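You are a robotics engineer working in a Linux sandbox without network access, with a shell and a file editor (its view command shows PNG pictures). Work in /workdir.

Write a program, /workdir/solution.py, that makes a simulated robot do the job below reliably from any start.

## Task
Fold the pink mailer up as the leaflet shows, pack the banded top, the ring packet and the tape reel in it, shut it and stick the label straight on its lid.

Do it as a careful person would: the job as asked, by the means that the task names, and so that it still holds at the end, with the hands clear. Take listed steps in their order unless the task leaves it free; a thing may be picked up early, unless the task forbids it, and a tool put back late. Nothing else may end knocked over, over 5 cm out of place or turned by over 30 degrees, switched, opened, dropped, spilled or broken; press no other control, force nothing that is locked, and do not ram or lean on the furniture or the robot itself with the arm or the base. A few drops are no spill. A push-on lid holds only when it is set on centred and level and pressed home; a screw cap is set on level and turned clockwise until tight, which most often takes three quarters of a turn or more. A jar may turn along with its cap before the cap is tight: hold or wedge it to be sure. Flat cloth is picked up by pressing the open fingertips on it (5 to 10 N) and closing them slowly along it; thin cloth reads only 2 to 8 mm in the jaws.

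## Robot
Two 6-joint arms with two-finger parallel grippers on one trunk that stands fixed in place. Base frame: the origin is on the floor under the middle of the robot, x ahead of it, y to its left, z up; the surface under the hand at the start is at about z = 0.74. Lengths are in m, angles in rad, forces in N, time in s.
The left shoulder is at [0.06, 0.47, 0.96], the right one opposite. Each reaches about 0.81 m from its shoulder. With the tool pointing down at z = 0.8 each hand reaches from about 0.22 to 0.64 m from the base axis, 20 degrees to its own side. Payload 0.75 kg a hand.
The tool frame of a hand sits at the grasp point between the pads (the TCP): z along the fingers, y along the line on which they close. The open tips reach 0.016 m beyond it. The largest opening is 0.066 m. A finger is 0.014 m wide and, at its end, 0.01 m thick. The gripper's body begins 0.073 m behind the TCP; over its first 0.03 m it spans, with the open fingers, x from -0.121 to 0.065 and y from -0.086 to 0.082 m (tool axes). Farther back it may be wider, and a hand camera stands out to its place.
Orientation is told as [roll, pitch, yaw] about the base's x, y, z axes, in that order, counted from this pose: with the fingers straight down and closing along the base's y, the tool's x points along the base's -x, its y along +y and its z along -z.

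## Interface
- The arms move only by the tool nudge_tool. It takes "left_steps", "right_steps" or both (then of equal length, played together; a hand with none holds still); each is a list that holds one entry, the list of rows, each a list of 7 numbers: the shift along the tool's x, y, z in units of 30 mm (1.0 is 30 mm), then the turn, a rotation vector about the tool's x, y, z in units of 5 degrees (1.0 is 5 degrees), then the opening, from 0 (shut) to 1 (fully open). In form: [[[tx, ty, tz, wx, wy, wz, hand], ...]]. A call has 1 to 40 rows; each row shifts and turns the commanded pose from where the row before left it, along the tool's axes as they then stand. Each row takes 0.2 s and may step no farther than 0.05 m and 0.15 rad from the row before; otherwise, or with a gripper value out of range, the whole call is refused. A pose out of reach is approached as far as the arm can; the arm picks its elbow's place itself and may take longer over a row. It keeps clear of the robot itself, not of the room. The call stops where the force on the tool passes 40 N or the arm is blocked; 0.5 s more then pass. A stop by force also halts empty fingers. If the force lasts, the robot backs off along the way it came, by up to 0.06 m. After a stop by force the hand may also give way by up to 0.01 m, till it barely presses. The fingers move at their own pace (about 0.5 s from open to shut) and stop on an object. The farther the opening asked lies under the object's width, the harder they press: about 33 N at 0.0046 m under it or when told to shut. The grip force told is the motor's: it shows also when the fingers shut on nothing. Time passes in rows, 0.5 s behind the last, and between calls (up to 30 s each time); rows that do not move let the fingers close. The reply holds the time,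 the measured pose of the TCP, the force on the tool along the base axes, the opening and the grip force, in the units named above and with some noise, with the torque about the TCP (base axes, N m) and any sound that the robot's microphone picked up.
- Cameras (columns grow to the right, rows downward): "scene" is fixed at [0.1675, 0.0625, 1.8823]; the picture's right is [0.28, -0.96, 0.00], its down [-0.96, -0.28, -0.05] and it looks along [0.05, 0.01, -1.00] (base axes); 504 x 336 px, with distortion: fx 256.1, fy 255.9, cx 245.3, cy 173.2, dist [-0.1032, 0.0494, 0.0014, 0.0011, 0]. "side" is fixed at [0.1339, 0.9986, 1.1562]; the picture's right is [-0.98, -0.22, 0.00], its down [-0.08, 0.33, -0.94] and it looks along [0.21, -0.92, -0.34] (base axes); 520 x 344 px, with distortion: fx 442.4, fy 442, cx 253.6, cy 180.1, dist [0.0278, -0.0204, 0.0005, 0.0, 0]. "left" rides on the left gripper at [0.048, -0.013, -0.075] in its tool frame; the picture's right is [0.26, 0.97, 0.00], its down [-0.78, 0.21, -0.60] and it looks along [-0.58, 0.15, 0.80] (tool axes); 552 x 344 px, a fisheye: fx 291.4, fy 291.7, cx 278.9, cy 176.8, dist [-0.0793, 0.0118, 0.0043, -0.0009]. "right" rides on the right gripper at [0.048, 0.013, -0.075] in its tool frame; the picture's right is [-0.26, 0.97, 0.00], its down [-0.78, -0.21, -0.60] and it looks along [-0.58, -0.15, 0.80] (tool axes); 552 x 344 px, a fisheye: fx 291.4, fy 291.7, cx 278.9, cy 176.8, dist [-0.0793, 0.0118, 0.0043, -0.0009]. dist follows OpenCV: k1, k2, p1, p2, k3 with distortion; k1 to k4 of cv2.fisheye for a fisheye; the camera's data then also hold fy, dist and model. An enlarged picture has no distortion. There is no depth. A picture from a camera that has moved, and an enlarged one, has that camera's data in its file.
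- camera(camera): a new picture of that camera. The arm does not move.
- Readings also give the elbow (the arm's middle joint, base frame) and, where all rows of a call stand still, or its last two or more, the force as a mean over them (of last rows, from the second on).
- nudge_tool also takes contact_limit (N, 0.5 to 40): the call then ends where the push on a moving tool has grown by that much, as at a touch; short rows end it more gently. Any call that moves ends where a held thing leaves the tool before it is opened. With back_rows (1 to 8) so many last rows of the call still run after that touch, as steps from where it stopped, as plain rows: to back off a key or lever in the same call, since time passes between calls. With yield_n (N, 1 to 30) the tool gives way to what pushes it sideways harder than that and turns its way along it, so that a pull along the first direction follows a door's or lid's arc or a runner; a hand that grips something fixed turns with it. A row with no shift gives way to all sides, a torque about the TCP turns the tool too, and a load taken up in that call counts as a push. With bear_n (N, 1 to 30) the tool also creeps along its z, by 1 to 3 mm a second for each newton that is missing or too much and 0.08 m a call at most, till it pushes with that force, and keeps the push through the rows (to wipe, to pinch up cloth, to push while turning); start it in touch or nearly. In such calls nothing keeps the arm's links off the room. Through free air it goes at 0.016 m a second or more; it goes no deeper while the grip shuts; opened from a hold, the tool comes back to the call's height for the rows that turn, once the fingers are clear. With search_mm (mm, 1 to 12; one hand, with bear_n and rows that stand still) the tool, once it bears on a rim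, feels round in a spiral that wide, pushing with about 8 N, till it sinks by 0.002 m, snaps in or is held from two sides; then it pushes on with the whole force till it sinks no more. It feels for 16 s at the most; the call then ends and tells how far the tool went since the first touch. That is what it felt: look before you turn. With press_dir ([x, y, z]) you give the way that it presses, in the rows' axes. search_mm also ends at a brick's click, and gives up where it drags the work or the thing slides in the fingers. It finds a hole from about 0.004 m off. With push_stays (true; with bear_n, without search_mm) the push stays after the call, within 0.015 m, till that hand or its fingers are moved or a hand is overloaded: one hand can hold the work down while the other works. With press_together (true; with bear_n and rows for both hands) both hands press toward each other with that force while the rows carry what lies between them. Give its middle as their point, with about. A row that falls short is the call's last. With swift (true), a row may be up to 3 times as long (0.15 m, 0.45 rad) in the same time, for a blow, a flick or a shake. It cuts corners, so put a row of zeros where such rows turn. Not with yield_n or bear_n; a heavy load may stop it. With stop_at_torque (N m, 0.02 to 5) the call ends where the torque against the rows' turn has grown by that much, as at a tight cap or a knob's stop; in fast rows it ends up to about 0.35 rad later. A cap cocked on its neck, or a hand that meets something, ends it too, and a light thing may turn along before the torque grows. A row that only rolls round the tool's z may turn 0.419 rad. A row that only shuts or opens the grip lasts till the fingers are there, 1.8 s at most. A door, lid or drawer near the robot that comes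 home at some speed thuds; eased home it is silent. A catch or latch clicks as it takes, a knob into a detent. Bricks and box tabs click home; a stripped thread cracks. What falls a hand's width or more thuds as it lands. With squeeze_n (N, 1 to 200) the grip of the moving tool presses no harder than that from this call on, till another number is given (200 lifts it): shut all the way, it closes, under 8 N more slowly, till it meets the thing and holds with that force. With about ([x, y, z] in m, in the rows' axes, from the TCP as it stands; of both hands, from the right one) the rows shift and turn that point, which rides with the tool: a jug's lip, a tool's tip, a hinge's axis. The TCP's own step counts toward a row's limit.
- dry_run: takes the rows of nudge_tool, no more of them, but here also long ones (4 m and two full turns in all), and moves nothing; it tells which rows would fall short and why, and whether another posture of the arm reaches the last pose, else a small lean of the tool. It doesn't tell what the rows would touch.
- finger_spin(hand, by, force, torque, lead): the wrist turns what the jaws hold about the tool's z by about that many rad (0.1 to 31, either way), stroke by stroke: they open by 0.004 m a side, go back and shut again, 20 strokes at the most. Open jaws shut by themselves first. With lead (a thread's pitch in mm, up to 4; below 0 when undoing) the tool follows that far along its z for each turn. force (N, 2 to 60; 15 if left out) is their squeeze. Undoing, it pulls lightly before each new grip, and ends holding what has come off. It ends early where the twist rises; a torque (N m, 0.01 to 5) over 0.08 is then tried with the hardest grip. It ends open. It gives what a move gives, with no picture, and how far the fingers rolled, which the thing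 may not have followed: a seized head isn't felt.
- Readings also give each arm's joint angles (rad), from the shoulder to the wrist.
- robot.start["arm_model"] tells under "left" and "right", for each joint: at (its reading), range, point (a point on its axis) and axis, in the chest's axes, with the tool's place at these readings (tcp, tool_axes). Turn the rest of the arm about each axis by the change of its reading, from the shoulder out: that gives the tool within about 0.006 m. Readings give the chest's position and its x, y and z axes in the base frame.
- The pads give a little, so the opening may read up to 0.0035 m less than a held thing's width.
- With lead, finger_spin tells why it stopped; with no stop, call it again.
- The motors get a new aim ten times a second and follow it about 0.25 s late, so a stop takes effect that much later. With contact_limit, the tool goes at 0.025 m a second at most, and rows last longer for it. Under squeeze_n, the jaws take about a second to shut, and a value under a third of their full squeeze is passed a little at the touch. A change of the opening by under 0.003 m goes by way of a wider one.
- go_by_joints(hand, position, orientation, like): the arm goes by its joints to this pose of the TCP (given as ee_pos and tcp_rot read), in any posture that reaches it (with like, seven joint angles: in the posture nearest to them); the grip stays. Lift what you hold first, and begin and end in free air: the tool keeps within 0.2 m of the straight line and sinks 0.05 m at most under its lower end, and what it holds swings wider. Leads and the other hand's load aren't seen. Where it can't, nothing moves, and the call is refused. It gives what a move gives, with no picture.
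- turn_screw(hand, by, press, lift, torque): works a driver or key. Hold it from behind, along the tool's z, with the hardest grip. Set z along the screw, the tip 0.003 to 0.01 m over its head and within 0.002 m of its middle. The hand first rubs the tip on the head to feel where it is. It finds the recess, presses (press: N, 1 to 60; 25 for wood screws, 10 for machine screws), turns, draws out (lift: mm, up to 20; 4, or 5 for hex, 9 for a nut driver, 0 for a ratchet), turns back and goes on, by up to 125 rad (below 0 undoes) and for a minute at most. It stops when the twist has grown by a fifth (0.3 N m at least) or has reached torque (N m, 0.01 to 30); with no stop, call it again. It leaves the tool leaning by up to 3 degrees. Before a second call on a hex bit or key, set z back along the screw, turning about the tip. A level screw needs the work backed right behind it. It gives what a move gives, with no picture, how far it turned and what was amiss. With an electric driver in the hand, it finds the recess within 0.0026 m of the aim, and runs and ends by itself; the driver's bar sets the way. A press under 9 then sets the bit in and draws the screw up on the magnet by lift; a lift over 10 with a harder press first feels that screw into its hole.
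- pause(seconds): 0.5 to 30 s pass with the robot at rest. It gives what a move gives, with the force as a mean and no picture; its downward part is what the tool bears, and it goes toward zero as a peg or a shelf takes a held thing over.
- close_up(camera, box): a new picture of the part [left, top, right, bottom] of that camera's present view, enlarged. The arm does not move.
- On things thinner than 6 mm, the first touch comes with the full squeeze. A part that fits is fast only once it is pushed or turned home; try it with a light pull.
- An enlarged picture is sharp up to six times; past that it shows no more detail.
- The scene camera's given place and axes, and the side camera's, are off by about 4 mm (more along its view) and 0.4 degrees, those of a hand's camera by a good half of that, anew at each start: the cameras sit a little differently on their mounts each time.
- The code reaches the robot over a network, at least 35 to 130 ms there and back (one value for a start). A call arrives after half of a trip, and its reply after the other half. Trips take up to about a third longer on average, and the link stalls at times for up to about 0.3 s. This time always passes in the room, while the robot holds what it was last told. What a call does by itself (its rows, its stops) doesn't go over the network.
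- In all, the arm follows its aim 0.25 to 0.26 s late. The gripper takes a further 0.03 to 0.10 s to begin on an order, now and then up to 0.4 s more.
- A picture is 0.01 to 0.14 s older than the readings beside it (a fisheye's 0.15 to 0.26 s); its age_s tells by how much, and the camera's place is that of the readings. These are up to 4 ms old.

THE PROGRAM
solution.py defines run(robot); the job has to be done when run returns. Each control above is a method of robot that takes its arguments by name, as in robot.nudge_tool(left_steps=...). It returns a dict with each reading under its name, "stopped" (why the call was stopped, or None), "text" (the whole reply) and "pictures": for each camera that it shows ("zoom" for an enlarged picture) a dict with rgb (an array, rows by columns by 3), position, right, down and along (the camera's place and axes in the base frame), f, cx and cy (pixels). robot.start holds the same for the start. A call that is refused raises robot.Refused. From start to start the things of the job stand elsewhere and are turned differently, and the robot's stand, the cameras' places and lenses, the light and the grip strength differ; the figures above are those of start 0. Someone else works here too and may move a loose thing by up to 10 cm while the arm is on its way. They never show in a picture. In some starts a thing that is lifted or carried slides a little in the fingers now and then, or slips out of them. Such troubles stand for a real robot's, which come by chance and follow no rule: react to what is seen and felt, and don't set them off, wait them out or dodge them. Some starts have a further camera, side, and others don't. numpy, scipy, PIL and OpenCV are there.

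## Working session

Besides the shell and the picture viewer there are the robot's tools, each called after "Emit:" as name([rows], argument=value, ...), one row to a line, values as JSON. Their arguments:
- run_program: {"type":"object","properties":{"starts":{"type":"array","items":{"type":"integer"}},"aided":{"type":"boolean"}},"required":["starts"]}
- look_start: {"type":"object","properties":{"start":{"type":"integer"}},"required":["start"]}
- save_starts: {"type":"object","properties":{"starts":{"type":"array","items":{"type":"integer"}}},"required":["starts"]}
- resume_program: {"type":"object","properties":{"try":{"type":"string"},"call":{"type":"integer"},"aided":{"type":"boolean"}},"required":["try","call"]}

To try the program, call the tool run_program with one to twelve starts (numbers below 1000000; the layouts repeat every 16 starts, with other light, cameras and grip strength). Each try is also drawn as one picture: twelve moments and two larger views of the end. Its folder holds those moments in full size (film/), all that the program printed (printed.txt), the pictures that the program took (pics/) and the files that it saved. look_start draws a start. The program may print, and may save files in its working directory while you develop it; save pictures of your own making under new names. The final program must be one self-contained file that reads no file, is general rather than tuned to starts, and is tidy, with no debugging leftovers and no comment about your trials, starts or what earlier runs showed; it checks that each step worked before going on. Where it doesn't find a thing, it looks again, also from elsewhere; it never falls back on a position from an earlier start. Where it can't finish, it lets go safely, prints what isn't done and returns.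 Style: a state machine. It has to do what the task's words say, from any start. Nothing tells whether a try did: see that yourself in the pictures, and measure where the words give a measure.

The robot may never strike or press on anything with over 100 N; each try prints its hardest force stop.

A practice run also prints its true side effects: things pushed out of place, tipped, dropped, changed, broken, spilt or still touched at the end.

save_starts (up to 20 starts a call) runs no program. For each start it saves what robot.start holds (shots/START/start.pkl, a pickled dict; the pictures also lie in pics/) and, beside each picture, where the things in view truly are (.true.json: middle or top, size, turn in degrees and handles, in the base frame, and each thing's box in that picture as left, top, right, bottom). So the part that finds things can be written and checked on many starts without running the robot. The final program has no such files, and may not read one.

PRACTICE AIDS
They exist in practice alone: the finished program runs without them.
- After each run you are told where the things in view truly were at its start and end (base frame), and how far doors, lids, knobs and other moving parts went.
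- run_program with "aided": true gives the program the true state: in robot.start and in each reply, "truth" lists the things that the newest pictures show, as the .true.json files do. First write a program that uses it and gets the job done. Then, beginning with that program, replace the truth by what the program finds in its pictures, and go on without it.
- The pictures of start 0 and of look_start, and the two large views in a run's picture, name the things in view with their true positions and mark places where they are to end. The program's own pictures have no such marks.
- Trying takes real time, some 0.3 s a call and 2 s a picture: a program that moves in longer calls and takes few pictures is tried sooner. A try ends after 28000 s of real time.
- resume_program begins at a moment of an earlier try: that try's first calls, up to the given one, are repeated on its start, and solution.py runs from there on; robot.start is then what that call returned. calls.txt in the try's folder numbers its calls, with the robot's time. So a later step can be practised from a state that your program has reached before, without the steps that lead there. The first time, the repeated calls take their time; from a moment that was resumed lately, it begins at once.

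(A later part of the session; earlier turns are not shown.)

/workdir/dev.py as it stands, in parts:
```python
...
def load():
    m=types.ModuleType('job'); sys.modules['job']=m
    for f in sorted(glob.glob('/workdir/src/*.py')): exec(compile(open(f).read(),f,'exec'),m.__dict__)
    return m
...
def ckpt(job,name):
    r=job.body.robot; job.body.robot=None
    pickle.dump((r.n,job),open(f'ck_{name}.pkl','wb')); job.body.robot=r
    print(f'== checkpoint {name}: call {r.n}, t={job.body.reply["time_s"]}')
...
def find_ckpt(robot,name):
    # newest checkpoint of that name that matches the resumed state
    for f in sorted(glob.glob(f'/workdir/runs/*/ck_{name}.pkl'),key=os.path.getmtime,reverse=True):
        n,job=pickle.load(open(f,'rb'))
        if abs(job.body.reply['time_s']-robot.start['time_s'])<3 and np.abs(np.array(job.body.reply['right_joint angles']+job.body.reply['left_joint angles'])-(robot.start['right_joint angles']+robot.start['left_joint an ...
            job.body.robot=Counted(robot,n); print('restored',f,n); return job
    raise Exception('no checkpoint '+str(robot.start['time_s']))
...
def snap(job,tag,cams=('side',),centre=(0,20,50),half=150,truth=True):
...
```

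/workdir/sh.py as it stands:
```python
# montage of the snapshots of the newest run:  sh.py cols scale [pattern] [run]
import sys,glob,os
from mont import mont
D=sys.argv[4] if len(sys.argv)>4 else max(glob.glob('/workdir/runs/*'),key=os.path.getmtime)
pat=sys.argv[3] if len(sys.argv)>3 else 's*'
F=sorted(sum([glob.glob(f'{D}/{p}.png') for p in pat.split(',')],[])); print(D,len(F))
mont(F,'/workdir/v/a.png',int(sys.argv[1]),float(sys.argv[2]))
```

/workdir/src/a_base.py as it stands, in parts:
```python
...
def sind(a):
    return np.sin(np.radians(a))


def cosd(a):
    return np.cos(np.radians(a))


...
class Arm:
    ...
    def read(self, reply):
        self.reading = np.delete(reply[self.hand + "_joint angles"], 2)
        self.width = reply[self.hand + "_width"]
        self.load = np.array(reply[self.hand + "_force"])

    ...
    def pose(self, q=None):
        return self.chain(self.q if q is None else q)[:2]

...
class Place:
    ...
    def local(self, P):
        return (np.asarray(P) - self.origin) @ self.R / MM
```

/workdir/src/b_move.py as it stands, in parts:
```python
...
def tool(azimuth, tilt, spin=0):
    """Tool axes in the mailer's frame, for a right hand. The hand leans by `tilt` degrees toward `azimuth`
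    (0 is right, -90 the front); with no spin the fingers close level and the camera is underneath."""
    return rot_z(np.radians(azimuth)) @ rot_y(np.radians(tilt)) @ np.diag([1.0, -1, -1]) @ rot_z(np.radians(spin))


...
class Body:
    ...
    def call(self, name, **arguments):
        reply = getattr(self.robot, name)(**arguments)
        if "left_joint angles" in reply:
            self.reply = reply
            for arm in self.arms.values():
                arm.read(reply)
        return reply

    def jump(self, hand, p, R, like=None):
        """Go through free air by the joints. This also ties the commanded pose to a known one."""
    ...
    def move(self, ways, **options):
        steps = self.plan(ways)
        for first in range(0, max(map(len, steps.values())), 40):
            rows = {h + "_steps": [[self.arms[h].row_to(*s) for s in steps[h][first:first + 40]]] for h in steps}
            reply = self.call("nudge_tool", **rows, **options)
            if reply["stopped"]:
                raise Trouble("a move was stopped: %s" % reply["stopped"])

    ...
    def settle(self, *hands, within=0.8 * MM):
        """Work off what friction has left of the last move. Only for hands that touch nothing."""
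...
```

```bash
cd /workdir && ls v start0/pics runs runs/009_start5 && cat mont.py && cat shots/5/*scene*.true.json 2>/dev/null | head -60; ls shots/5 shots/5/*
```

```text
runs:
002_start5
003_start5
004_start5
005_start5
006_start12
006_start5
006_start9
007_start5
008_start5
009_start5

runs/009_start5:
calls.txt
ck_e1.pkl
film
film.png
g00.pkl
g01.pkl
g10.pkl
g11.pkl
g20.pkl
g21.pkl
pics
printed.txt
s01_pre_right.pkl
s01_pre_right.png
s01_pre_side.pkl
s01_pre_side.png
s02_touch_right.pkl
s02_touch_right.png
s02_touch_side.pkl
s02_touch_side.png
s03_scoop_right.pkl
s03_scoop_right.png
s03_scoop_side.pkl
s03_scoop_side.png
s04_up_right.pkl
s04_up_right.png
s04_up_side.pkl
s04_up_side.png
s05_down_side.pkl
s05_down_side.png
solution.py

start0/pics:
000_left.json
000_left.png
000_right.json
000_right.png
000_scene.json
000_scene.png
000_side.json
000_side.png

v:
a.png
all.png
b.png
blank.png
s0_left.png
s0_right.png
s0_scene.png
s0_side.png
import cv2,numpy as np,sys,os
def mont(files,out,cols=3,scale=1.0):
    L=[cv2.imread(f) if isinstance(f,str) else f for f in files]
    L=[cv2.resize(l,None,fx=scale,fy=scale,interpolation=cv2.INTER_CUBIC if scale>1 else cv2.INTER_AREA) for l in L]
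    for l,f in zip(L,files):
        if isinstance(f,str):
            cv2.putText(l,os.path.basename(f)[:-4],(3,14),0,0.5,(0,0,0),3);cv2.putText(l,os.path.basename(f)[:-4],(3,14),0,0.5,(0,255,255),1)
    rows=[]
    W=max(l.shape[1] for l in L)
    for i in range(0,len(L),cols):
        r=L[i:i+cols]; H=max(l.shape[0] for l in r)
        o=np.zeros((H,W*cols,3),np.uint8)
        for j,l in enumerate(r): o[:l.shape[0],j*W:j*W+l.shape[1]]=l
        rows.append(o)
    cv2.imwrite(out,np.vstack(rows))
if __name__=='__main__':
    mont(sys.argv[3:],'/workdir/v/a.png',int(sys.argv[1]),float(sys.argv[2]))
shots/5/start.pkl

shots/5:
pics
start.pkl

shots/5/pics:
000_left.json
000_left.png
000_left.true.json
000_right.json
000_right.png
000_right.true.json
000_scene.json
000_scene.png
000_scene.true.json
000_side.json
000_side.png
000_side.true.json
```

View /workdir/start0/pics/000_scene.png

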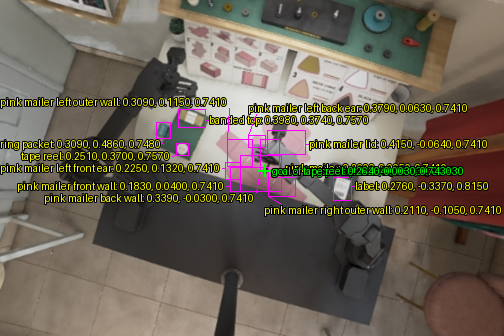

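```bash
cd /workdir && python sh.py 3 0.9 's*side' runs/009_start5 && cat shots/5/pics/000_scene.true.json | head -c 3000
```

```text
runs/009_start5 5
{"time_s": 0.0, "things": [{"name": "pink mailer", "centre": [0.334, 0.048, 0.741], "size": [0.166, 0.098, 0.003], "yaw": -101.0, "tilt": 0, "foot_top_z": [0.74, 0.743], "box": [244, 163, 293, 194]}, {"name": "banded top", "centre": [0.447, 0.372, 0.757], "size": [0.115, 0.05, 0.017], "yaw": -83.0, "tilt": 0, "foot_top_z": [0.749, 0.766], "box": [154, 147, 189, 168]}, {"name": "pink mailer inside", "top": [0.338, 0.047, 0.743], "size": [0.122, 0.071], "yaw": -101.0}, {"name": "ring packet", "centre": [0.372, 0.389, 0.757], "size": [0.058, 0.042, 0.016], "yaw": -95.0, "tilt": 0, "foot_top_z": [0.749, 0.765], "box": [160, 173, 178, 187]}, {"name": "tape reel", "centre": [0.304, 0.341, 0.757], "size": [0.05, 0.05, 0.016], "yaw": -87.0, "tilt": 0, "foot_top_z": [0.749, 0.765], "box": [177, 190, 193, 205]}, {"name": "label", "centre": [0.325, -0.325, 0.815], "size": [0.06, 0.085, 0.0], "yaw": -90.0, "tilt": 0, "foot_top_z": [0.814, 0.816], "box": [373, 148, 394, 170]}, {"name": "small green board", "centre": [0.378, 0.369, 0.744], "size": [0.15, 0.22, 0.009], "yaw": -87.0, "tilt": 0, "foot_top_z": [0.74, 0.749], "box": [152, 143, 202, 213]}, {"name": "pink mailer left inner wall", "centre": [0.373, 0.243, 0.741], "handles": [[0.378, 0.271, 0.741]], "moves": "turns", "axis": [0.98, -0.2, 0.0], "pivot": [0.366, 0.208, 0.741], "now": 0.0, "shut_open": [90.0, 0.0], "box": [200, 162, 223, 188]}, {"name": "pink mailer left wall top", "centre": [0.365, 0.205, 0.741], "moves": "turns", "axis": [0.98, -0.2, 0.0], "pivot": [0.364, 0.201, 0.741], "now": 0.0, "shut_open": [90.0, 0.0], "box": [221, 162, 225, 188]}, {"name": "pink mailer right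 outer wall", "centre": [0.31, -0.07, 0.741], "moves": "turns", "axis": [-0.98, 0.2, 0.0], "pivot": [0.317, -0.034, 0.741], "now": -0.0, "shut_open": [90.0, 0.0], "box": [293, 165, 315, 195]}, {"name": "pink mailer right front ear", "centre": [0.232, -0.035, 0.741], "handles": [[0.232, -0.051, 0.741]], "moves": "turns", "axis": [-0.98, 0.2, 0.0], "pivot": [0.234, -0.014, 0.741], "now": -0.0, "shut_open": [90.0, 0.0], "box": [292, 195, 306, 214]}, {"name": "pink mailer right wall top", "centre": [0.302, -0.109, 0.741], "moves": "turns", "axis": [-0.98, 0.2, 0.0], "pivot": [0.303, -0.105, 0.741], "now": 0.0, "shut_open": [90.0, 0.0], "box": [315, 179, 317, 194]}, {"name": "pink mailer front wall", "centre": [0.25, 0.065, 0.741], "moves": "turns", "axis": [0.2, 0.98, 0.0], "pivot": [0.286, 0.058, 0.741], "now": -0.0, "shut_open": [90.0, 0.0], "box": [244, 191, 292, 215]}, {"name": "pink mailer left outer wall", "centre": [0.357, 0.166, 0.741], "moves": "turns", "axis": [0.98, -0.2, 0.0], "pivot": [0.35, 0.13, 0.741], "now": -0.0, "shut_open": [90.0, 0.0], "box": [222, 161, 246, 191]}, {"name": "pink mailer right back ear", "centre": [0.396, -0.068, 0.741], "handles": [[0.39, -0.082, 0.741]], "moves": "turns", "axis": [-0.98, 0.2, 0.0], "pivot": [0.403, -0.047, 0.741], "now": 0.0, "shut_open": [90.0, 0.0], "box": [293, 146, 305, 1
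```

View /workdir/v/a.png

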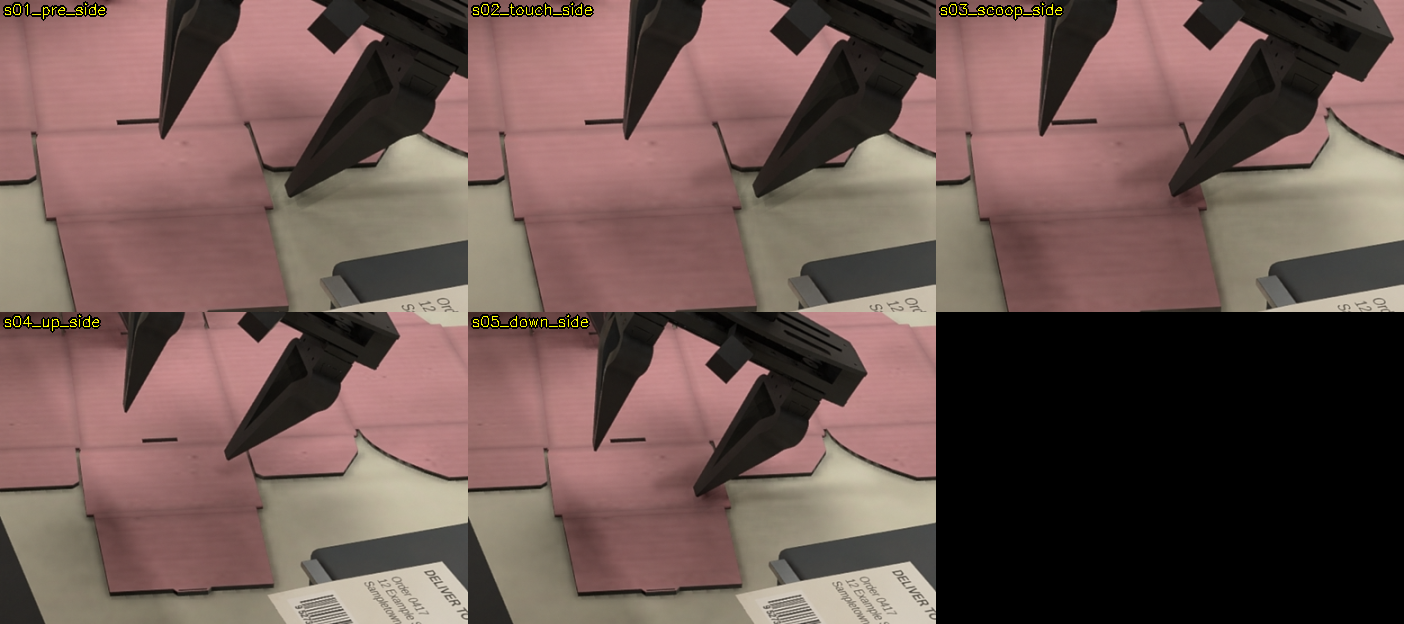

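```bash
cd /workdir && tail -5 runs/009_start5/calls.txt | cut -c1-150; grep -n "^49\|^ 49\|^50" runs/009_start5/calls.txt | cut -c1-150; cat > solution.py <<'E'
import sys; sys.path.insert(0,'/workdir')
from dev import *
def run(robot):
    job=find_ckpt(robot,'cal')
    b=job.body; h='right'; a=job.arms[h]; W=job.way
    R=tool(0,15,90); off=33*R[:,1]
    w=W(h,vec(240,25,110)+off,R); b.jump(h,w.p,w.R)
    l='left'
    w=W(l,vec(50,0,80),tool(0,30,0)); b.jump(l,w.p,w.R)
    b.move({l:[W(l,vec(50,0,12),grip=0)]}); b.settle(l)
    b.move({l:[W(l,vec(50,0,4.5),speed=0.02),W(l,force=vec(0,0,-10))]})
    b.move({h:[W(h,vec(238,25,8)+off,R)]}); b.settle(h)
    ckpt(job,'e2')
    b.move({h:[W(h,vec(238,25,1)+off,speed=0.02),W(h,force=vec(0,0,-1))]})
    snap(job,'pre',('side',),(220,25,20),60)
    b.move({h:[W(h,vec(232,25,1)+off,speed=0.02),W(h,force=vec(-5,0,-1))]})
    snap(job,'touch',('side',),(220,25,20),60)
    arc=lambda d,r=149:vec(83+r*cosd(d),25,1+r*sind(d))+off
    F=lambda d,f=3:vec(-f*cosd(d),0,-f*sind(d))
    b.move({h:[W(h,arc(4),force=F(4),speed=0.02)]})
    snap(job,'a4',('side',),(200,25,20),80)
    b.move({h:[W(h,arc(d),force=F(d),speed=0.03) for d in (10,15,20)]})
    snap(job,'a20',('side',),(180,25,40),100)
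    b.move({h:[W(h,arc(d),force=F(d),speed=0.03) for d in (25,30,35,40,45)]})
    snap(job,'a45',('side',),(150,25,60),120)
    b.move({h:[W(h,arc(45,180),force=F(0,0),speed=0.03)]})
    snap(job,'off',('side',),(150,25,60),120)
E
```

```text
65 70.1 s nudge_tool
66 70.1 s close_up
67 70.2 s camera
68 72.2 s nudge_tool
69 72.2 s close_up
49:49 59.4 s nudge_tool
50:50 60.8 s nudge_tool
```

Emit:
resume_program(try="007_start5", call=32, aided=true)

```text
start 5: the program ran to its end; ended at 65 s after 22 calls; force stops 0; side effects: order box is still touched; picture: runs/010_start5/film.png
truly, at the start (base frame, m): pink mailer middle [0.334, 0.048, 0.741], turned -101.0 degrees; banded top middle [0.447, 0.372, 0.757], turned -83.0 degrees; pink mailer inside top [0.338, 0.047, 0.743], turned -101.0 degrees; ring packet middle [0.372, 0.389, 0.757], turned -95.0 degrees; tape reel middle [0.304, 0.341, 0.757], turned -87.0 degrees; label middle [0.325, -0.325, 0.815], turned -90.0 degrees; small green board middle [0.378, 0.369, 0.744], turned -87.0 degrees; pink mailer left inner wall middle [0.373, 0.243, 0.741], turned to 0.0 degrees (shut 90.0, open 0.0); pink mailer left wall top middle [0.365, 0.205, 0.741], turned to 0.0 degrees (shut 90.0, open 0.0); pink mailer right outer wall middle [0.31, -0.07, 0.741], turned to -0.0 degrees (shut 90.0, open 0.0); pink mailer right front ear middle [0.232, -0.035, 0.741], turned to -0.0 degrees (shut 90.0, open 0.0); pink mailer right wall top middle [0.302, -0.109, 0.741], turned to 0.0 degrees (shut 90.0, open 0.0); pink mailer front wall middle [0.25, 0.065, 0.741], turned to -0.0 degrees (shut 90.0, open 0.0); pink mailer left outer wall middle [0.357, 0.166, 0.741], turned to -0.0 degrees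 (shut 90.0, open 0.0); pink mailer right back ear middle [0.396, -0.068, 0.741], turned to 0.0 degrees (shut 90.0, open 0.0); pink mailer right inner wall middle [0.295, -0.147, 0.741], turned to 0.0 degrees (shut 90.0, open 0.0)
truly, at the end (base frame, m): pink mailer middle [0.334, 0.047, 0.741], turned -101.0 degrees; banded top middle [0.447, 0.372, 0.757], turned -83.0 degrees; pink mailer inside top [0.338, 0.046, 0.743], turned -101.0 degrees; ring packet middle [0.372, 0.389, 0.757], turned -95.0 degrees; tape reel middle [0.304, 0.341, 0.757], turned -87.0 degrees; label middle [0.325, -0.325, 0.815], turned -90.0 degrees; pink mailer left outer wall middle [0.358, 0.165, 0.741], turned to 0.0 degrees (shut 90.0, open 0.0); pink mailer left front ear middle [0.272, 0.163, 0.742], turned to 0.0 degrees (shut 90.0, open 0.0); pink mailer left back ear middle [0.437, 0.13, 0.741], turned to 0.0 degrees (shut 90.0, open 0.0); pink mailer left wall top middle [0.366, 0.204, 0.742], turned to -0.0 degrees (shut 90.0, open 0.0); pink mailer front wall middle [0.251, 0.064, 0.741], turned to 0.0 degrees (shut 90.0, open 0.0); pink mailer back wall middle [0.418, 0.03, 0.741], turned to 0.0 degrees (shut 90.0, open 0.0); pink mailer left inner wall middle [0.373, 0.242, 0.742], turned to -0.0 degrees (shut 90.0, open 0.0); pink mailer right inner wall middle [0.295, -0.148, 0.743], turned to 0.4 degrees (shut 90.0, open 0.0); pink mailer right wall top middle [0.303, -0.11, 0.742], turned to 0.5 degrees (shut 90.0, open 0.0); pink mailer right outer wall middle [0.311, -0.071, 0.742], turned to 0.6 degrees (shut 90.0, open 0.0)
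truly, parts that move: pink mailer left inner wall turns from 90 (shut) to 0 (open) degrees: 0 at the start, 0 to 0 on the way, -0 at the end; pink mailer left wall top turns from 90 (shut) to 0 (open) degrees: 0 at the start, 0 to 0 on the way, -0 at the end; pink mailer right outer wall turns from 90 (shut) to 0 (open) degrees: -0 at the start, -0 to 0.6 on the way, 0.6 at the end; pink mailer right front ear turns from 90 (shut) to 0 (open) degrees: -0 at the start, -0 to -0 on the way, -0 at the end; pink mailer right wall top turns from 90 (shut) to 0 (open) degrees: 0 at the start, -0.1 to 0.5 on the way, 0.5 at the end; pink mailer front wall turns from 90 (shut) to 0 (open) degrees: -0 at the start, -0 to -0 on the way, 0 at the end; pink mailer left outer wall turns from 90 (shut) to 0 (open) degrees: -0 at the start, -0 to -0 on the way, 0 at the end; pink mailer right back ear turns from 90 (shut) to 0 (open) degrees: 0 at the start, 0 to 0 on the way, 0 at the end
restored /workdir/runs/007_start5/ck_cal.pkl 32
== checkpoint e2: call 41, t=53.1
[44] 01 pre: L[-50 1 6] e[0 1 2] F[-3 -5 17] w0 R[207 23 10] e[ 1 -2 0] F[ 2 -1 12] w66  BW=0 FW=0 LBE=0 LFE=0 LOW=0 LWT=0 RBE=0 RIW=0 ROW=0 RWT=0 | box [-3 -7  1] yaw 0.9 tilt 0
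[46] 02 touch: L[-50 1 6] e[0 1 1] F[-4 -5 17] w0 R[198 24 11] e[-2 -1 1] F[ 6 -2 6] w66  BW=0 FW=0 LBE=0 LFE=0 LOW=0 LWT=0 RBE=0 RIW=0 ROW=0 RWT=0 | box [-3 -7  1] yaw 0.9 tilt 0
[48] 03 a4: L[-50 1 6] e[0 1 1] F[-5 -5 18] w0 R[195 23 22] e[-5 -2 2] F[-2 1 -7] w66  BW=0 FW=0 LBE=0 LFE=0 LOW=0 LWT=0 RBE=0 RIW=0 ROW=1 RWT=0 | box [-3 -7  1] yaw 0.9 tilt 0
[50] 04 a20: L[-50 1 6] e[0 1 1] F[-4 -4 17] w0 R[187 24 60] e[-4 -1 0] F[ 1 0 -5] w66  BW=0 FW=0 LBE=0 LFE=0 LOW=0 LWT=0 RBE=0 RIW=0 ROW=1 RWT=0 | box [-3 -7  1] yaw 0.9 tilt 0
[52] 05 a45: L[-50 1 5] e[0 1 1] F[-4 -5 17] w0 R[154 23 117] e[-2 -2 2] F[ 7 -4 0] w66  BW=0 FW=0 LBE=0 LFE=0 LIW=0 LOW=0 LWT=0 RIW=0 ROW=1 RWT=0 | box [-3 -7  1] yaw 0.9 tilt 0
[54] 06 off: L[-49 1 5] e[1 1 1] F[-5 -6 19] w0 R[177 26 136] e[-1 1 0] F[-7 3 -2] w66  BW=0 FW=0 LBE=0 LFE=0 LIW=0 LOW=0 LWT=0 RIW=0 ROW=1 RWT=0 | box [-3 -7  1] yaw 0.9 tilt 0
```

```bash
cd /workdir && python sh.py 3 0.9
```

```text
/workdir/runs/010_start5 6
```

View /workdir/v/a.png

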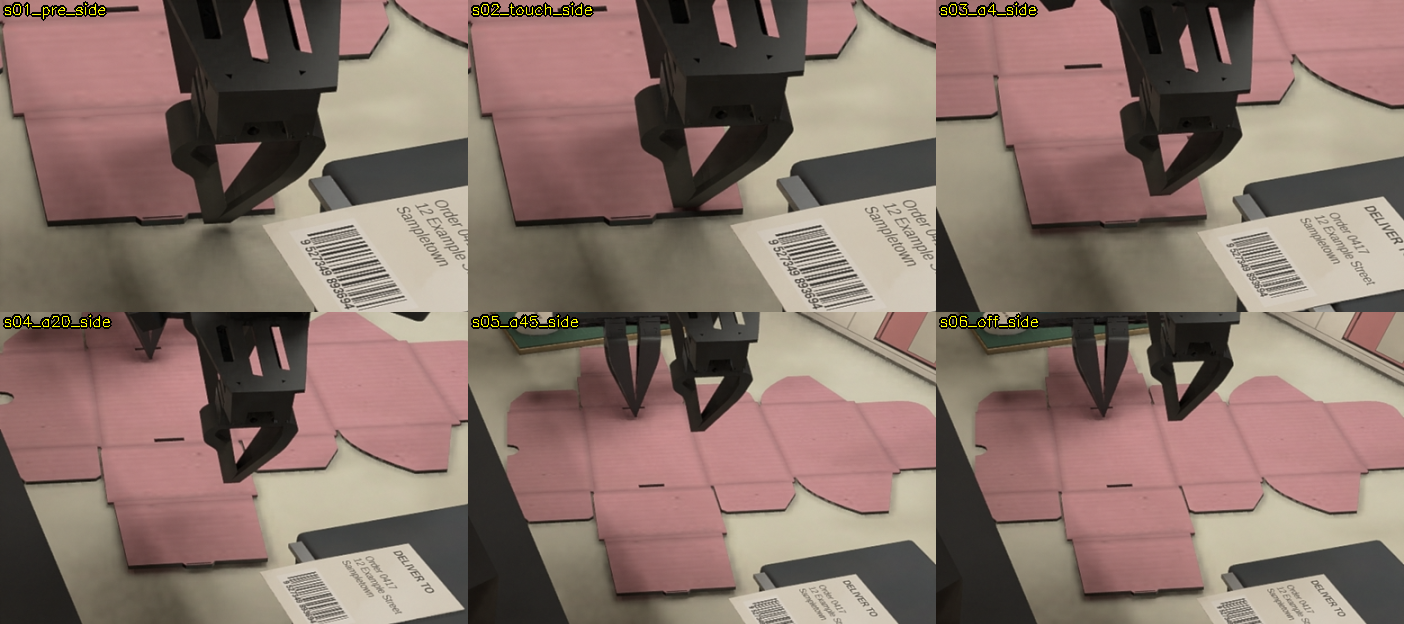

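```bash
cd /workdir && cat > solution.py <<'E'
import sys; sys.path.insert(0,'/workdir')
from dev import *
def run(robot):
    job=find_ckpt(robot,'cal')
    b=job.body; h='right'; a=job.arms[h]; W=job.way
    P=vec(190,95,0)
    R=tool(-90,0,90); w=W(h,P+[0,0,100],R); b.jump(h,w.p,w.R)
    for tilt,spin in ((0,90),(15,90),(30,90),(42,90),(-15,90),(-30,90)):
        R=tool(-90,tilt,spin)
        b.move({h:[W(h,P+[0,0,20],R,grip=0,force=vec(0,0,0)),W(h,P+[0,0,9])]}); b.settle(h)
        out=[]
        b.move({h:[W(h,P+[0,0,0],speed=0.02),W(h,force=vec(0,0,-3))]})
        out.append(job.place.local(a.pose()[0])[2])
        b.move({h:[W(h,force=vec(0,0,-8))]})
        out.append(job.place.local(a.pose()[0])[2])
        print(tilt,spin,np.round(out,1))
        snap(job,'t%d'%tilt,('side',),P+[0,0,12],25,truth=False)
        b.move({h:[W(h,P+[0,0,20],force=vec(0,0,0))]})
E
```

```text
(no output)
```

Emit:
resume_program(try="007_start5", call=32)

```text
start 5: the program crashed; ended at 60 s after 20 calls; force stops 0; side effects: none; picture: runs/011_start5/film.png
truly, at the start (base frame, m): pink mailer middle [0.334, 0.048, 0.741], turned -101.0 degrees; banded top middle [0.447, 0.372, 0.757], turned -83.0 degrees; pink mailer inside top [0.338, 0.047, 0.743], turned -101.0 degrees; ring packet middle [0.372, 0.389, 0.757], turned -95.0 degrees; tape reel middle [0.304, 0.341, 0.757], turned -87.0 degrees; label middle [0.325, -0.325, 0.815], turned -90.0 degrees; small green board middle [0.378, 0.369, 0.744], turned -87.0 degrees; pink mailer left inner wall middle [0.373, 0.243, 0.741], turned to 0.0 degrees (shut 90.0, open 0.0); pink mailer left wall top middle [0.365, 0.205, 0.741], turned to 0.0 degrees (shut 90.0, open 0.0); pink mailer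 right outer wall middle [0.31, -0.07, 0.741], turned to -0.0 degrees (shut 90.0, open 0.0); pink mailer right front ear middle [0.232, -0.035, 0.741], turned to -0.0 degrees (shut 90.0, open 0.0); pink mailer right wall top middle [0.302, -0.109, 0.741], turned to 0.0 degrees (shut 90.0, open 0.0); pink mailer front wall middle [0.25, 0.065, 0.741], turned to -0.0 degrees (shut 90.0, open 0.0); pink mailer left outer wall middle [0.357, 0.166, 0.741], turned to -0.0 degrees (shut 90.0, open 0.0); pink mailer right back ear middle [0.396, -0.068, 0.741], turned to 0.0 degrees (shut 90.0, open 0.0); pink mailer right inner wall middle [0.295, -0.147, 0.741], turned to 0.0 degrees (shut 90.0, open 0.0)
truly, at the end (base frame, m): pink mailer middle [0.334, 0.048, 0.741], turned -101.0 degrees; banded top middle [0.447, 0.372, 0.757], turned -83.0 degrees; pink mailer inside top [0.338, 0.047, 0.743], turned -101.0 degrees; ring packet middle [0.372, 0.389, 0.757], turned -95.0 degrees; tape reel middle [0.304, 0.341, 0.757], turned -87.0 degrees; label middle [0.325, -0.325, 0.815], turned -90.0 degrees; pink mailer right inner wall middle [0.295, -0.147, 0.741], turned to 0.0 degrees (shut 90.0, open 0.0); pink mailer right back ear middle [0.396, -0.068, 0.741], turned to 0.0 degrees (shut 90.0, open 0.0); pink mailer right wall top middle [0.302, -0.109, 0.741], turned to 0.0 degrees (shut 90.0, open 0.0); pink mailer right outer wall middle [0.31, -0.07, 0.741], turned to -0.0 degrees (shut 90.0, open 0.0); pink mailer right lid wing middle [0.479, -0.082, 0.741], turned to 0.0 degrees (shut 90.0, open 0.0); label feeder middle [0.365, -0.325, 0.777], turned -90.0 degrees; pink mailer back wall middle [0.418, 0.031, 0.741], turned to -0.0 degrees (shut 90.0, open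 0.0); pink mailer right front ear middle [0.232, -0.035, 0.741], turned to -0.0 degrees (shut 90.0, open 0.0); pink mailer lid middle [0.5, 0.015, 0.741], turned to -0.0 degrees (shut 90.0, open 0.0); pink mailer tuck flap middle [0.578, -0.001, 0.741], turned to -0.0 degrees (shut 90.0, open 0.0)
truly, parts that move: pink mailer left inner wall turns from 90 (shut) to 0 (open) degrees: 0 at the start, 0 to 0 on the way, 0 at the end; pink mailer left wall top turns from 90 (shut) to 0 (open) degrees: 0 at the start, 0 to 0 on the way, 0 at the end; pink mailer right outer wall turns from 90 (shut) to 0 (open) degrees: -0 at the start, -0 to -0 on the way, -0 at the end; pink mailer right front ear turns from 90 (shut) to 0 (open) degrees: -0 at the start, -0 to -0 on the way, -0 at the end; pink mailer right wall top turns from 90 (shut) to 0 (open) degrees: 0 at the start, 0 to 0 on the way, 0 at the end; pink mailer front wall turns from 90 (shut) to 0 (open) degrees: -0 at the start, -0 to -0 on the way, -0 at the end; pink mailer left outer wall turns from 90 (shut) to 0 (open) degrees: -0 at the start, -0 to -0 on the way, -0 at the end; pink mailer right back ear turns from 90 (shut) to 0 (open) degrees: 0 at the start, 0 to 0 on the way, 0 at the end
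restored /workdir/runs/007_start5/ck_cal.pkl 32
0 90 [-0.7 -0.7]
[42] 01 t0: R[191 95 -1] e[ 1 0 -1] F[ 4 -3 13] w0 
15 90 [1.5 1.5]
[51] 02 t15: R[190 95 2] e[0 0 2] F[ 5 -3 14] w0 
Traceback (most recent call last):
  File "solution.py", line 10, in run
    b.move({h:[W(h,P+[0,0,20],R,grip=0,force=vec(0,0,0)),W(h,P+[0,0,9])]}); b.settle(h)
    ~~~~~~^^^^^^^^^^^^^^^^^^^^^^^^^^^^^^^^^^^^^^^^^^^^^^^^^^^^^^^^^^^^^^^^
  File "/workdir/src/b_move.py", line 80, in move
    steps = self.plan(ways)
  File "/workdir/src/b_move.py", line 74, in plan
    raise Trouble("the %s hand cannot follow its path at waypoint %d" % (h, i))
job.Trouble: the right hand cannot follow its path at waypoint 0
```

```bash
cd /workdir && python sh.py 3 0.9
```

```text
/workdir/runs/011_start5 2
```

View /workdir/v/a.png

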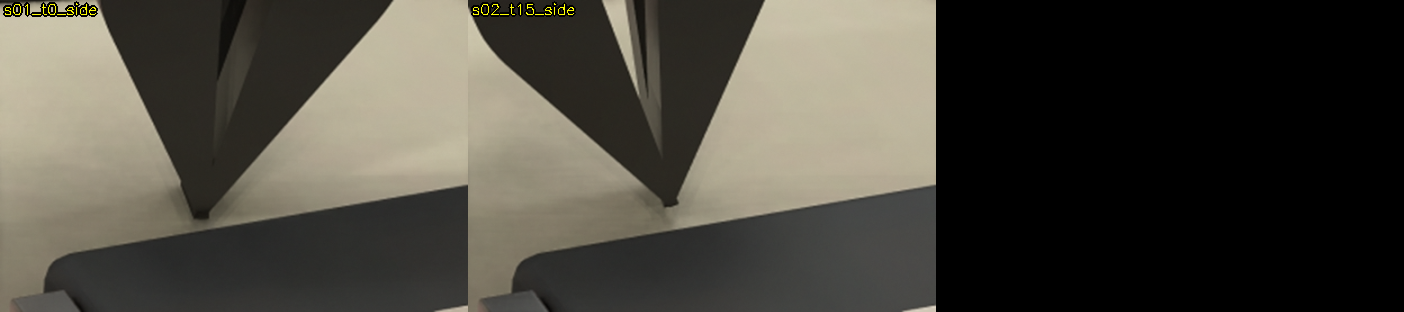

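```bash
cd /workdir && cat > solution.py <<'E'
import sys; sys.path.insert(0,'/workdir')
from dev import *
def run(robot):
    job=find_ckpt(robot,'e2')
    b=job.body; h='right'; a=job.arms[h]; W=job.way
    R=tool(0,0,90); off=vec(10,0,0)
    b.move({h:[W(h,vec(240,25,30)+off,R,grip=0),W(h,vec(238,25,8)+off,R,grip=0)]}); b.settle(h)
    b.move({h:[W(h,vec(238,25,-0.5)+off,speed=0.02),W(h,force=vec(0,0,-1))]})
    snap(job,'pre',('side',),(220,25,20),60)
    b.move({h:[W(h,vec(232,25,-0.5)+off,speed=0.02),W(h,force=vec(-5,0,-1))]})
    snap(job,'touch',('side',),(220,25,20),60)
    arc=lambda d,r=149:vec(83+r*cosd(d),25,-0.5+r*sind(d))+off
    F=lambda d,f=3:vec(-f*cosd(d),0,-f*sind(d))
    b.move({h:[W(h,arc(4),force=F(4),speed=0.02)]})
    snap(job,'a4',('side',),(200,25,20),80)
    b.move({h:[W(h,arc(d),force=F(d),speed=0.03) for d in (10,15,20)]})
    snap(job,'a20',('side',),(180,25,40),100)
    b.move({h:[W(h,arc(20,175),force=F(0,0),speed=0.03)]})
    snap(job,'off',('side',),(150,25,60),120)
    b.call('pause',seconds=10)
    snap(job,'wait',('side',),(150,25,60),120)
E
```

```text
(no output)
```

Emit:
resume_program(try="010_start5", call=41, aided=true)

```text
start 5: the program crashed; ended at 53 s after 0 calls; force stops 0; side effects: order box is still touched; picture: runs/012_start5/film.png
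truly, at the start (base frame, m): pink mailer middle [0.334, 0.048, 0.741], turned -101.0 degrees; banded top middle [0.447, 0.372, 0.757], turned -83.0 degrees; pink mailer inside top [0.338, 0.047, 0.743], turned -101.0 degrees; ring packet middle [0.372, 0.389, 0.757], turned -95.0 degrees; tape reel middle [0.304, 0.341, 0.757], turned -87.0 degrees; label middle [0.325, -0.325, 0.815], turned -90.0 degrees; small green board middle [0.378, 0.369, 0.744], turned -87.0 degrees; pink mailer left inner wall middle [0.373, 0.243, 0.741], turned to 0.0 degrees (shut 90.0, open 0.0); pink mailer left wall top middle [0.365, 0.205, 0.741], turned to 0.0 degrees (shut 90.0, open 0.0); pink mailer right outer wall middle [0.31, -0.07, 0.741], turned to -0.0 degrees (shut 90.0, open 0.0); pink mailer right front ear middle [0.232, -0.035, 0.741], turned to -0.0 degrees (shut 90.0, open 0.0); pink mailer right wall top middle [0.302, -0.109, 0.741], turned to 0.0 degrees (shut 90.0, open 0.0); pink mailer front wall middle [0.25, 0.065, 0.741], turned to -0.0 degrees (shut 90.0, open 0.0); pink mailer left outer wall middle [0.357, 0.166, 0.741], turned to -0.0 degrees (shut 90.0, open 0.0); pink mailer right back ear middle [0.396, -0.068, 0.741], turned to 0.0 degrees (shut 90.0, open 0.0); pink mailer right inner wall middle [0.295, -0.147, 0.741], turned to 0.0 degrees (shut 90.0, open 0.0)
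truly, at the end (base frame, m): pink mailer middle [0.334, 0.047, 0.741], turned -101.0 degrees; banded top middle [0.447, 0.372, 0.757], turned -83.0 degrees; pink mailer inside top [0.338, 0.046, 0.743], turned -101.0 degrees; ring packet middle [0.372, 0.389, 0.757], turned -95.0 degrees; tape reel middle [0.304, 0.341, 0.757], turned -87.0 degrees; label middle [0.325, -0.325, 0.815], turned -90.0 degrees; pink mailer right inner wall middle [0.296, -0.148, 0.742], turned to -0.0 degrees (shut 90.0, open 0.0); pink mailer right wall top middle [0.303, -0.11, 0.742], turned to -0.0 degrees (shut 90.0, open 0.0); pink mailer left outer wall middle [0.358, 0.165, 0.741], turned to 0.0 degrees (shut 90.0, open 0.0); pink mailer left front ear middle [0.272, 0.163, 0.742], turned to 0.0 degrees (shut 90.0, open 0.0); pink mailer left back ear middle [0.436, 0.13, 0.741], turned to 0.0 degrees (shut 90.0, open 0.0); pink mailer right outer wall middle [0.311, -0.071, 0.742], turned to 0.0 degrees (shut 90.0, open 0.0); pink mailer left wall top middle [0.365, 0.204, 0.742], turned to -0.0 degrees (shut 90.0, open 0.0); pink mailer front wall middle [0.251, 0.064, 0.742], turned to 0.0 degrees (shut 90.0, open 0.0); pink mailer back wall middle [0.418, 0.03, 0.741], turned to 0.0 degrees (shut 90.0, open 0.0); pink mailer right back ear middle [0.397, -0.069, 0.742], turned to 0.0 degrees (shut 90.0, open 0.0)
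truly, parts that move: pink mailer left inner wall turns from 90 (shut) to 0 (open) degrees: 0 at the start, 0 to 0 on the way, -0 at the end; pink mailer left wall top turns from 90 (shut) to 0 (open) degrees: 0 at the start, 0 to 0 on the way, -0 at the end; pink mailer right outer wall turns from 90 (shut) to 0 (open) degrees: -0 at the start, -0 to -0 on the way, 0 at the end; pink mailer right front ear turns from 90 (shut) to 0 (open) degrees: -0 at the start, -0 to -0 on the way, -0 at the end; pink mailer right wall top turns from 90 (shut) to 0 (open) degrees: 0 at the start, 0 to 0 on the way, -0 at the end; pink mailer front wall turns from 90 (shut) to 0 (open) degrees: -0 at the start, -0 to -0 on the way, 0 at the end; pink mailer left outer wall turns from 90 (shut) to 0 (open) degrees: -0 at the start, -0 to -0 on the way, 0 at the end; pink mailer right back ear turns from 90 (shut) to 0 (open) degrees: 0 at the start, 0 to 0 on the way, 0 at the end
Traceback (most recent call last):
  File "solution.py", line 4, in run
    job=find_ckpt(robot,'e2')
  File "/workdir/dev.py", line 34, in find_ckpt
    raise Exception('no checkpoint '+str(robot.start['time_s']))
Exception: no checkpoint 53.0
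```

```bash
cd /workdir && python sh.py 3 0.9
```

```text
/workdir/runs/012_start5 0Traceback (most recent call last):
  File "/workdir/sh.py", line 7, in <module>
    mont(F,'/workdir/v/a.png',int(sys.argv[1]),float(sys.argv[2]))
    ~~~~^^^^^^^^^^^^^^^^^^^^^^^^^^^^^^^^^^^^^^^^^^^^^^^^^^^^^^^^^^
  File "/workdir/mont.py", line 9, in mont
    W=max(l.shape[1] for l in L)
ValueError: max() iterable argument is empty
```

View /workdir/v/a.png

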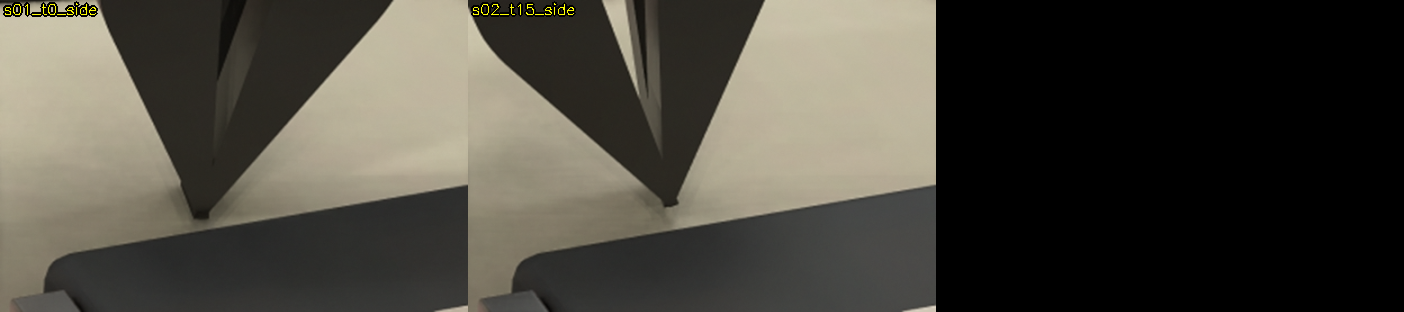

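```bash
cd /workdir && ls runs/010_start5 | head -5; sed -n '30,46p' runs/010_start5/calls.txt; cat runs/012_start5/calls.txt | tail -3
```

```text
calls.txt
ck_e2.pkl
film
film.png
pics
30 39.3 s nudge_tool
31 39.4 s camera
32 41.3 s go_by_joints
33 43.0 s go_by_joints
34 45.0 s go_by_joints
35 46.6 s nudge_tool
36 47.3 s nudge_tool
37 48.9 s nudge_tool
38 50.8 s nudge_tool
39 51.6 s nudge_tool
40 52.3 s nudge_tool
41 53.1 s nudge_tool
42 54.2 s nudge_tool
43 54.3 s camera
44 54.4 s close_up
45 55.9 s nudge_tool
46 55.9 s close_up
39 51.5 s nudge_tool
40 52.3 s nudge_tool
41 53.0 s nudge_tool
```

```bash
cd /workdir && python - <<'E'
from dev import *
n,job=pickle.load(open('runs/010_start5/ck_e2.pkl','rb'))
print(n,job.body.reply['time_s'],job.body.reply['right_joint angles'],job.body.reply['left_joint angles'])
E
ls -la runs/010_start5/ck_e2.pkl runs/007_start5/ck_cal.pkl; id
python - <<'E'
import re
s=open('/workdir/dev.py').read()
s=s.replace("""        if abs(job.body.reply['time_s']-robot.start['time_s'])<3 and np.abs(np.array(job.body.reply['right_joint angles']+job.body.reply['left_joint angles'])-(robot.start['right_joint angles']+robot.start['left_joint angles'])).max()<0.02:
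""","""        d=np.array(job.body.reply['right_joint angles']+job.body.reply['left_joint angles'])-(robot.start['right_joint angles']+robot.start['left_joint angles'])
        if np.abs(d).max()>0.02: print('differs',f,d)
        if abs(job.body.reply['time_s']-robot.start['time_s'])<5 and np.abs(d).max()<0.06:
""")
open('/workdir/dev.py','w').write(s)
E
```

```text
41 53.1 [0.808, 0.428, 0.0, 2.086, 0.33, 0.419, 0.668] [0.714, 0.635, 0.0, 1.833, 0.862, 0.644, -1.847]
-rw-r--r-- 1 agent agent 1870934 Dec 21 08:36 runs/007_start5/ck_cal.pkl
-rw-r--r-- 1 agent agent 1871220 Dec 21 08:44 runs/010_start5/ck_e2.pkl
uid=1000(agent) gid=1000(agent) groups=1000(agent)
```

Emit:
resume_program(try="010_start5", call=41, aided=true)

```text
start 5: the program ran to its end; ended at 74 s after 15 calls; force stops 0; side effects: order box is still touched; picture: runs/013_start5/film.png
truly, at the start (base frame, m): pink mailer middle [0.334, 0.048, 0.741], turned -101.0 degrees; banded top middle [0.447, 0.372, 0.757], turned -83.0 degrees; pink mailer inside top [0.338, 0.047, 0.743], turned -101.0 degrees; ring packet middle [0.372, 0.389, 0.757], turned -95.0 degrees; tape reel middle [0.304, 0.341, 0.757], turned -87.0 degrees; label middle [0.325, -0.325, 0.815], turned -90.0 degrees; small green board middle [0.378, 0.369, 0.744], turned -87.0 degrees; pink mailer left inner wall middle [0.373, 0.243, 0.741], turned to 0.0 degrees (shut 90.0, open 0.0); pink mailer left wall top middle [0.365, 0.205, 0.741], turned to 0.0 degrees (shut 90.0, open 0.0); pink mailer right outer wall middle [0.31, -0.07, 0.741], turned to -0.0 degrees (shut 90.0, open 0.0); pink mailer right front ear middle [0.232, -0.035, 0.741], turned to -0.0 degrees (shut 90.0, open 0.0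); pink mailer right wall top middle [0.302, -0.109, 0.741], turned to 0.0 degrees (shut 90.0, open 0.0); pink mailer front wall middle [0.25, 0.065, 0.741], turned to -0.0 degrees (shut 90.0, open 0.0); pink mailer left outer wall middle [0.357, 0.166, 0.741], turned to -0.0 degrees (shut 90.0, open 0.0); pink mailer right back ear middle [0.396, -0.068, 0.741], turned to 0.0 degrees (shut 90.0, open 0.0); pink mailer right inner wall middle [0.295, -0.147, 0.741], turned to 0.0 degrees (shut 90.0, open 0.0)
truly, at the end (base frame, m): pink mailer middle [0.335, 0.047, 0.741], turned -101.0 degrees; banded top middle [0.447, 0.372, 0.757], turned -83.0 degrees; pink mailer inside top [0.339, 0.046, 0.743], turned -101.0 degrees; ring packet middle [0.372, 0.389, 0.757], turned -95.0 degrees; tape reel middle [0.304, 0.341, 0.757], turned -87.0 degrees; label middle [0.325, -0.325, 0.815], turned -90.0 degrees; pink mailer left outer wall middle [0.358, 0.164, 0.742], turned to 0.0 degrees (shut 90.0, open 0.0); pink mailer left front ear middle [0.272, 0.163, 0.742], turned to 0.0 degrees (shut 90.0, open 0.0); pink mailer left back ear middle [0.437, 0.13, 0.742], turned to 0.0 degrees (shut 90.0, open 0.0); pink mailer right inner wall middle [0.296, -0.148, 0.742], turned to -0.4 degrees (shut 90.0, open 0.0); pink mailer left wall top middle [0.366, 0.204, 0.742], turned to -0.0 degrees (shut 90.0, open 0.0); pink mailer front wall middle [0.251, 0.063, 0.742], turned to 0.0 degrees (shut 90.0, open 0.0); pink mailer back wall middle [0.419, 0.03, 0.741], turned to 0.0 degrees (shut 90.0, open 0.0); pink mailer right wall top middle [0.304, -0.11, 0.742], turned to -0.6 degrees (shut 90.0, open 0.0); label feeder middle [0.365, -0.325, 0.777], turned -90.0 degrees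; pink mailer left inner wall middle [0.373, 0.242, 0.742], turned to -0.0 degrees (shut 90.0, open 0.0)
truly, parts that move: pink mailer left inner wall turns from 90 (shut) to 0 (open) degrees: 0 at the start, 0 to 0 on the way, -0 at the end; pink mailer left wall top turns from 90 (shut) to 0 (open) degrees: 0 at the start, 0 to 0 on the way, -0 at the end; pink mailer right outer wall turns from 90 (shut) to 0 (open) degrees: -0 at the start, -0 to 9.8 on the way, 9.8 at the end; pink mailer right front ear turns from 90 (shut) to 0 (open) degrees: -0 at the start, -0 to -0 on the way, -0 at the end; pink mailer right wall top turns from 90 (shut) to 0 (open) degrees: 0 at the start, -0.6 to 10.5 on the way, -0.6 at the end; pink mailer front wall turns from 90 (shut) to 0 (open) degrees: -0 at the start, -0 to -0 on the way, 0 at the end; pink mailer left outer wall turns from 90 (shut) to 0 (open) degrees: -0 at the start, -0 to -0 on the way, 0 at the end; pink mailer right back ear turns from 90 (shut) to 0 (open) degrees: 0 at the start, 0 to 0 on the way, 0 at the end
differs /workdir/runs/010_start5/ck_e2.pkl [ 0.002  0.     0.     0.    -0.017 -0.002  0.02  -0.002  0.     0.     0.     0.003  0.002 -0.002]
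restored /workdir/runs/010_start5/ck_e2.pkl 41
[46] 01 pre: L[-49 1 6] e[1 1 1] F[-4 -5 18] w0 R[247 25 -1] e[-1 0 0] F[ 5 -2 8] w0  BW=0 FW=0 LBE=0 LFE=0 LOW=0 LWT=0 RIW=0 ROW=0 RWT=0 | box [-3 -7  1] yaw 0.9 tilt 0
[48] 02 touch: L[-50 1 6] e[0 1 1] F[-4 -5 17] w0 R[247 26 -1] e[5 1 0] F[14 -3 13] w0  BW=0 FW=0 LBE=0 LFE=0 LOW=0 LWT=0 RIW=0 ROW=0 RWT=0 | box [-3 -7  1] yaw 0.9 tilt 0
[50] 03 a4: L[-50 1 6] e[0 1 1] F[-5 -6 17] w0 R[242 26 7] e[ 0 1 -3] F[ 4 0 -8] w0  BW=0 FW=0 LBE=0 LFE=0 LOW=0 LWT=0 RIW=2 ROW=1 RWT=2 | box [-3 -7  1] yaw 0.9 tilt 0
[52] 04 a20: L[-50 1 6] e[0 1 1] F[-3 -4 17] w0 R[231 26 50] e[-2 1 0] F[ 3 2 -6] w0  BW=0 FW=0 LBE=0 LFE=0 LIW=0 LOW=0 LWT=0 RIW=10 ROW=10 RWT=10 | box [-3 -6  1] yaw 0.9 tilt 0
[54] 05 off: L[-50 2 6] e[0 2 2] F[-5 -5 18] w0 R[256 24 60] e[-2 -1 0] F[-6 3 -4] w0  BW=0 FW=0 LBE=0 LFE=0 LIW=0 LOW=0 LWT=0 RIW=0 RWT=-1 | box [-3 -6  1] yaw 0.9 tilt 0
[56] 06 wait: L[-49 1 5] e[1 1 1] F[-3 -4 17] w0 R[257 25 61] e[-1 0 1] F[-5 2 -3] w0  BW=0 FW=0 LBE=0 LFE=0 LIW=0 LOW=0 LWT=0 RIW=0 RWT=-1 | box [-3 -6  1] yaw 0.9 tilt 0
```

```bash
cd /workdir && cat > solution.py <<'E'
import sys; sys.path.insert(0,'/workdir')
from dev import *
def run(robot):
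    job=find_ckpt(robot,'e2')
    b=job.body; h='right'; a=job.arms[h]; W=job.way
    R=tool(0,0,0); off=vec(7,0,0); v=78
    b.move({h:[W(h,vec(240,25,30),grip=0),W(h,vec(130,v,30)+off,R),W(h,vec(129,v,8)+off)]}); b.settle(h)
    b.move({h:[W(h,vec(129,v,-0.5)+off,speed=0.02),W(h,force=vec(0,0,-1))]})
    b.move({h:[W(h,vec(123,v,-0.5)+off,speed=0.02),W(h,force=vec(-4,0,0))]})
    arc=lambda d,r=43:vec(80+r*cosd(d),v,-0.5+r*sind(d))+off
    F=lambda d,f=2:vec(-f*cosd(d),0,-f*sind(d))
    b.move({h:[W(h,arc(d),force=F(d),speed=0.02) for d in (10,20,30,40)]})
    C=(90,v,20)
    snap(job,'a40',('side',),C,70)
    for k,(u,w) in enumerate(((100,25),(90,25),(75,25),(60,20),(50,9))):
        b.move({h:[W(h,vec(u,v,w),force=F(0,0),speed=0.03)]})
        snap(job,'push%d'%k,('side',),C,70)
        b.move({h:[W(h,vec(100,v,25),speed=0.03),W(h,vec(135,v,10),speed=0.03)]})
        snap(job,'free%d'%k,('side',),C,70)
    b.call('pause',seconds=20)
    snap(job,'wait',('side',),C,70)
E
```

```text
(no output)
```

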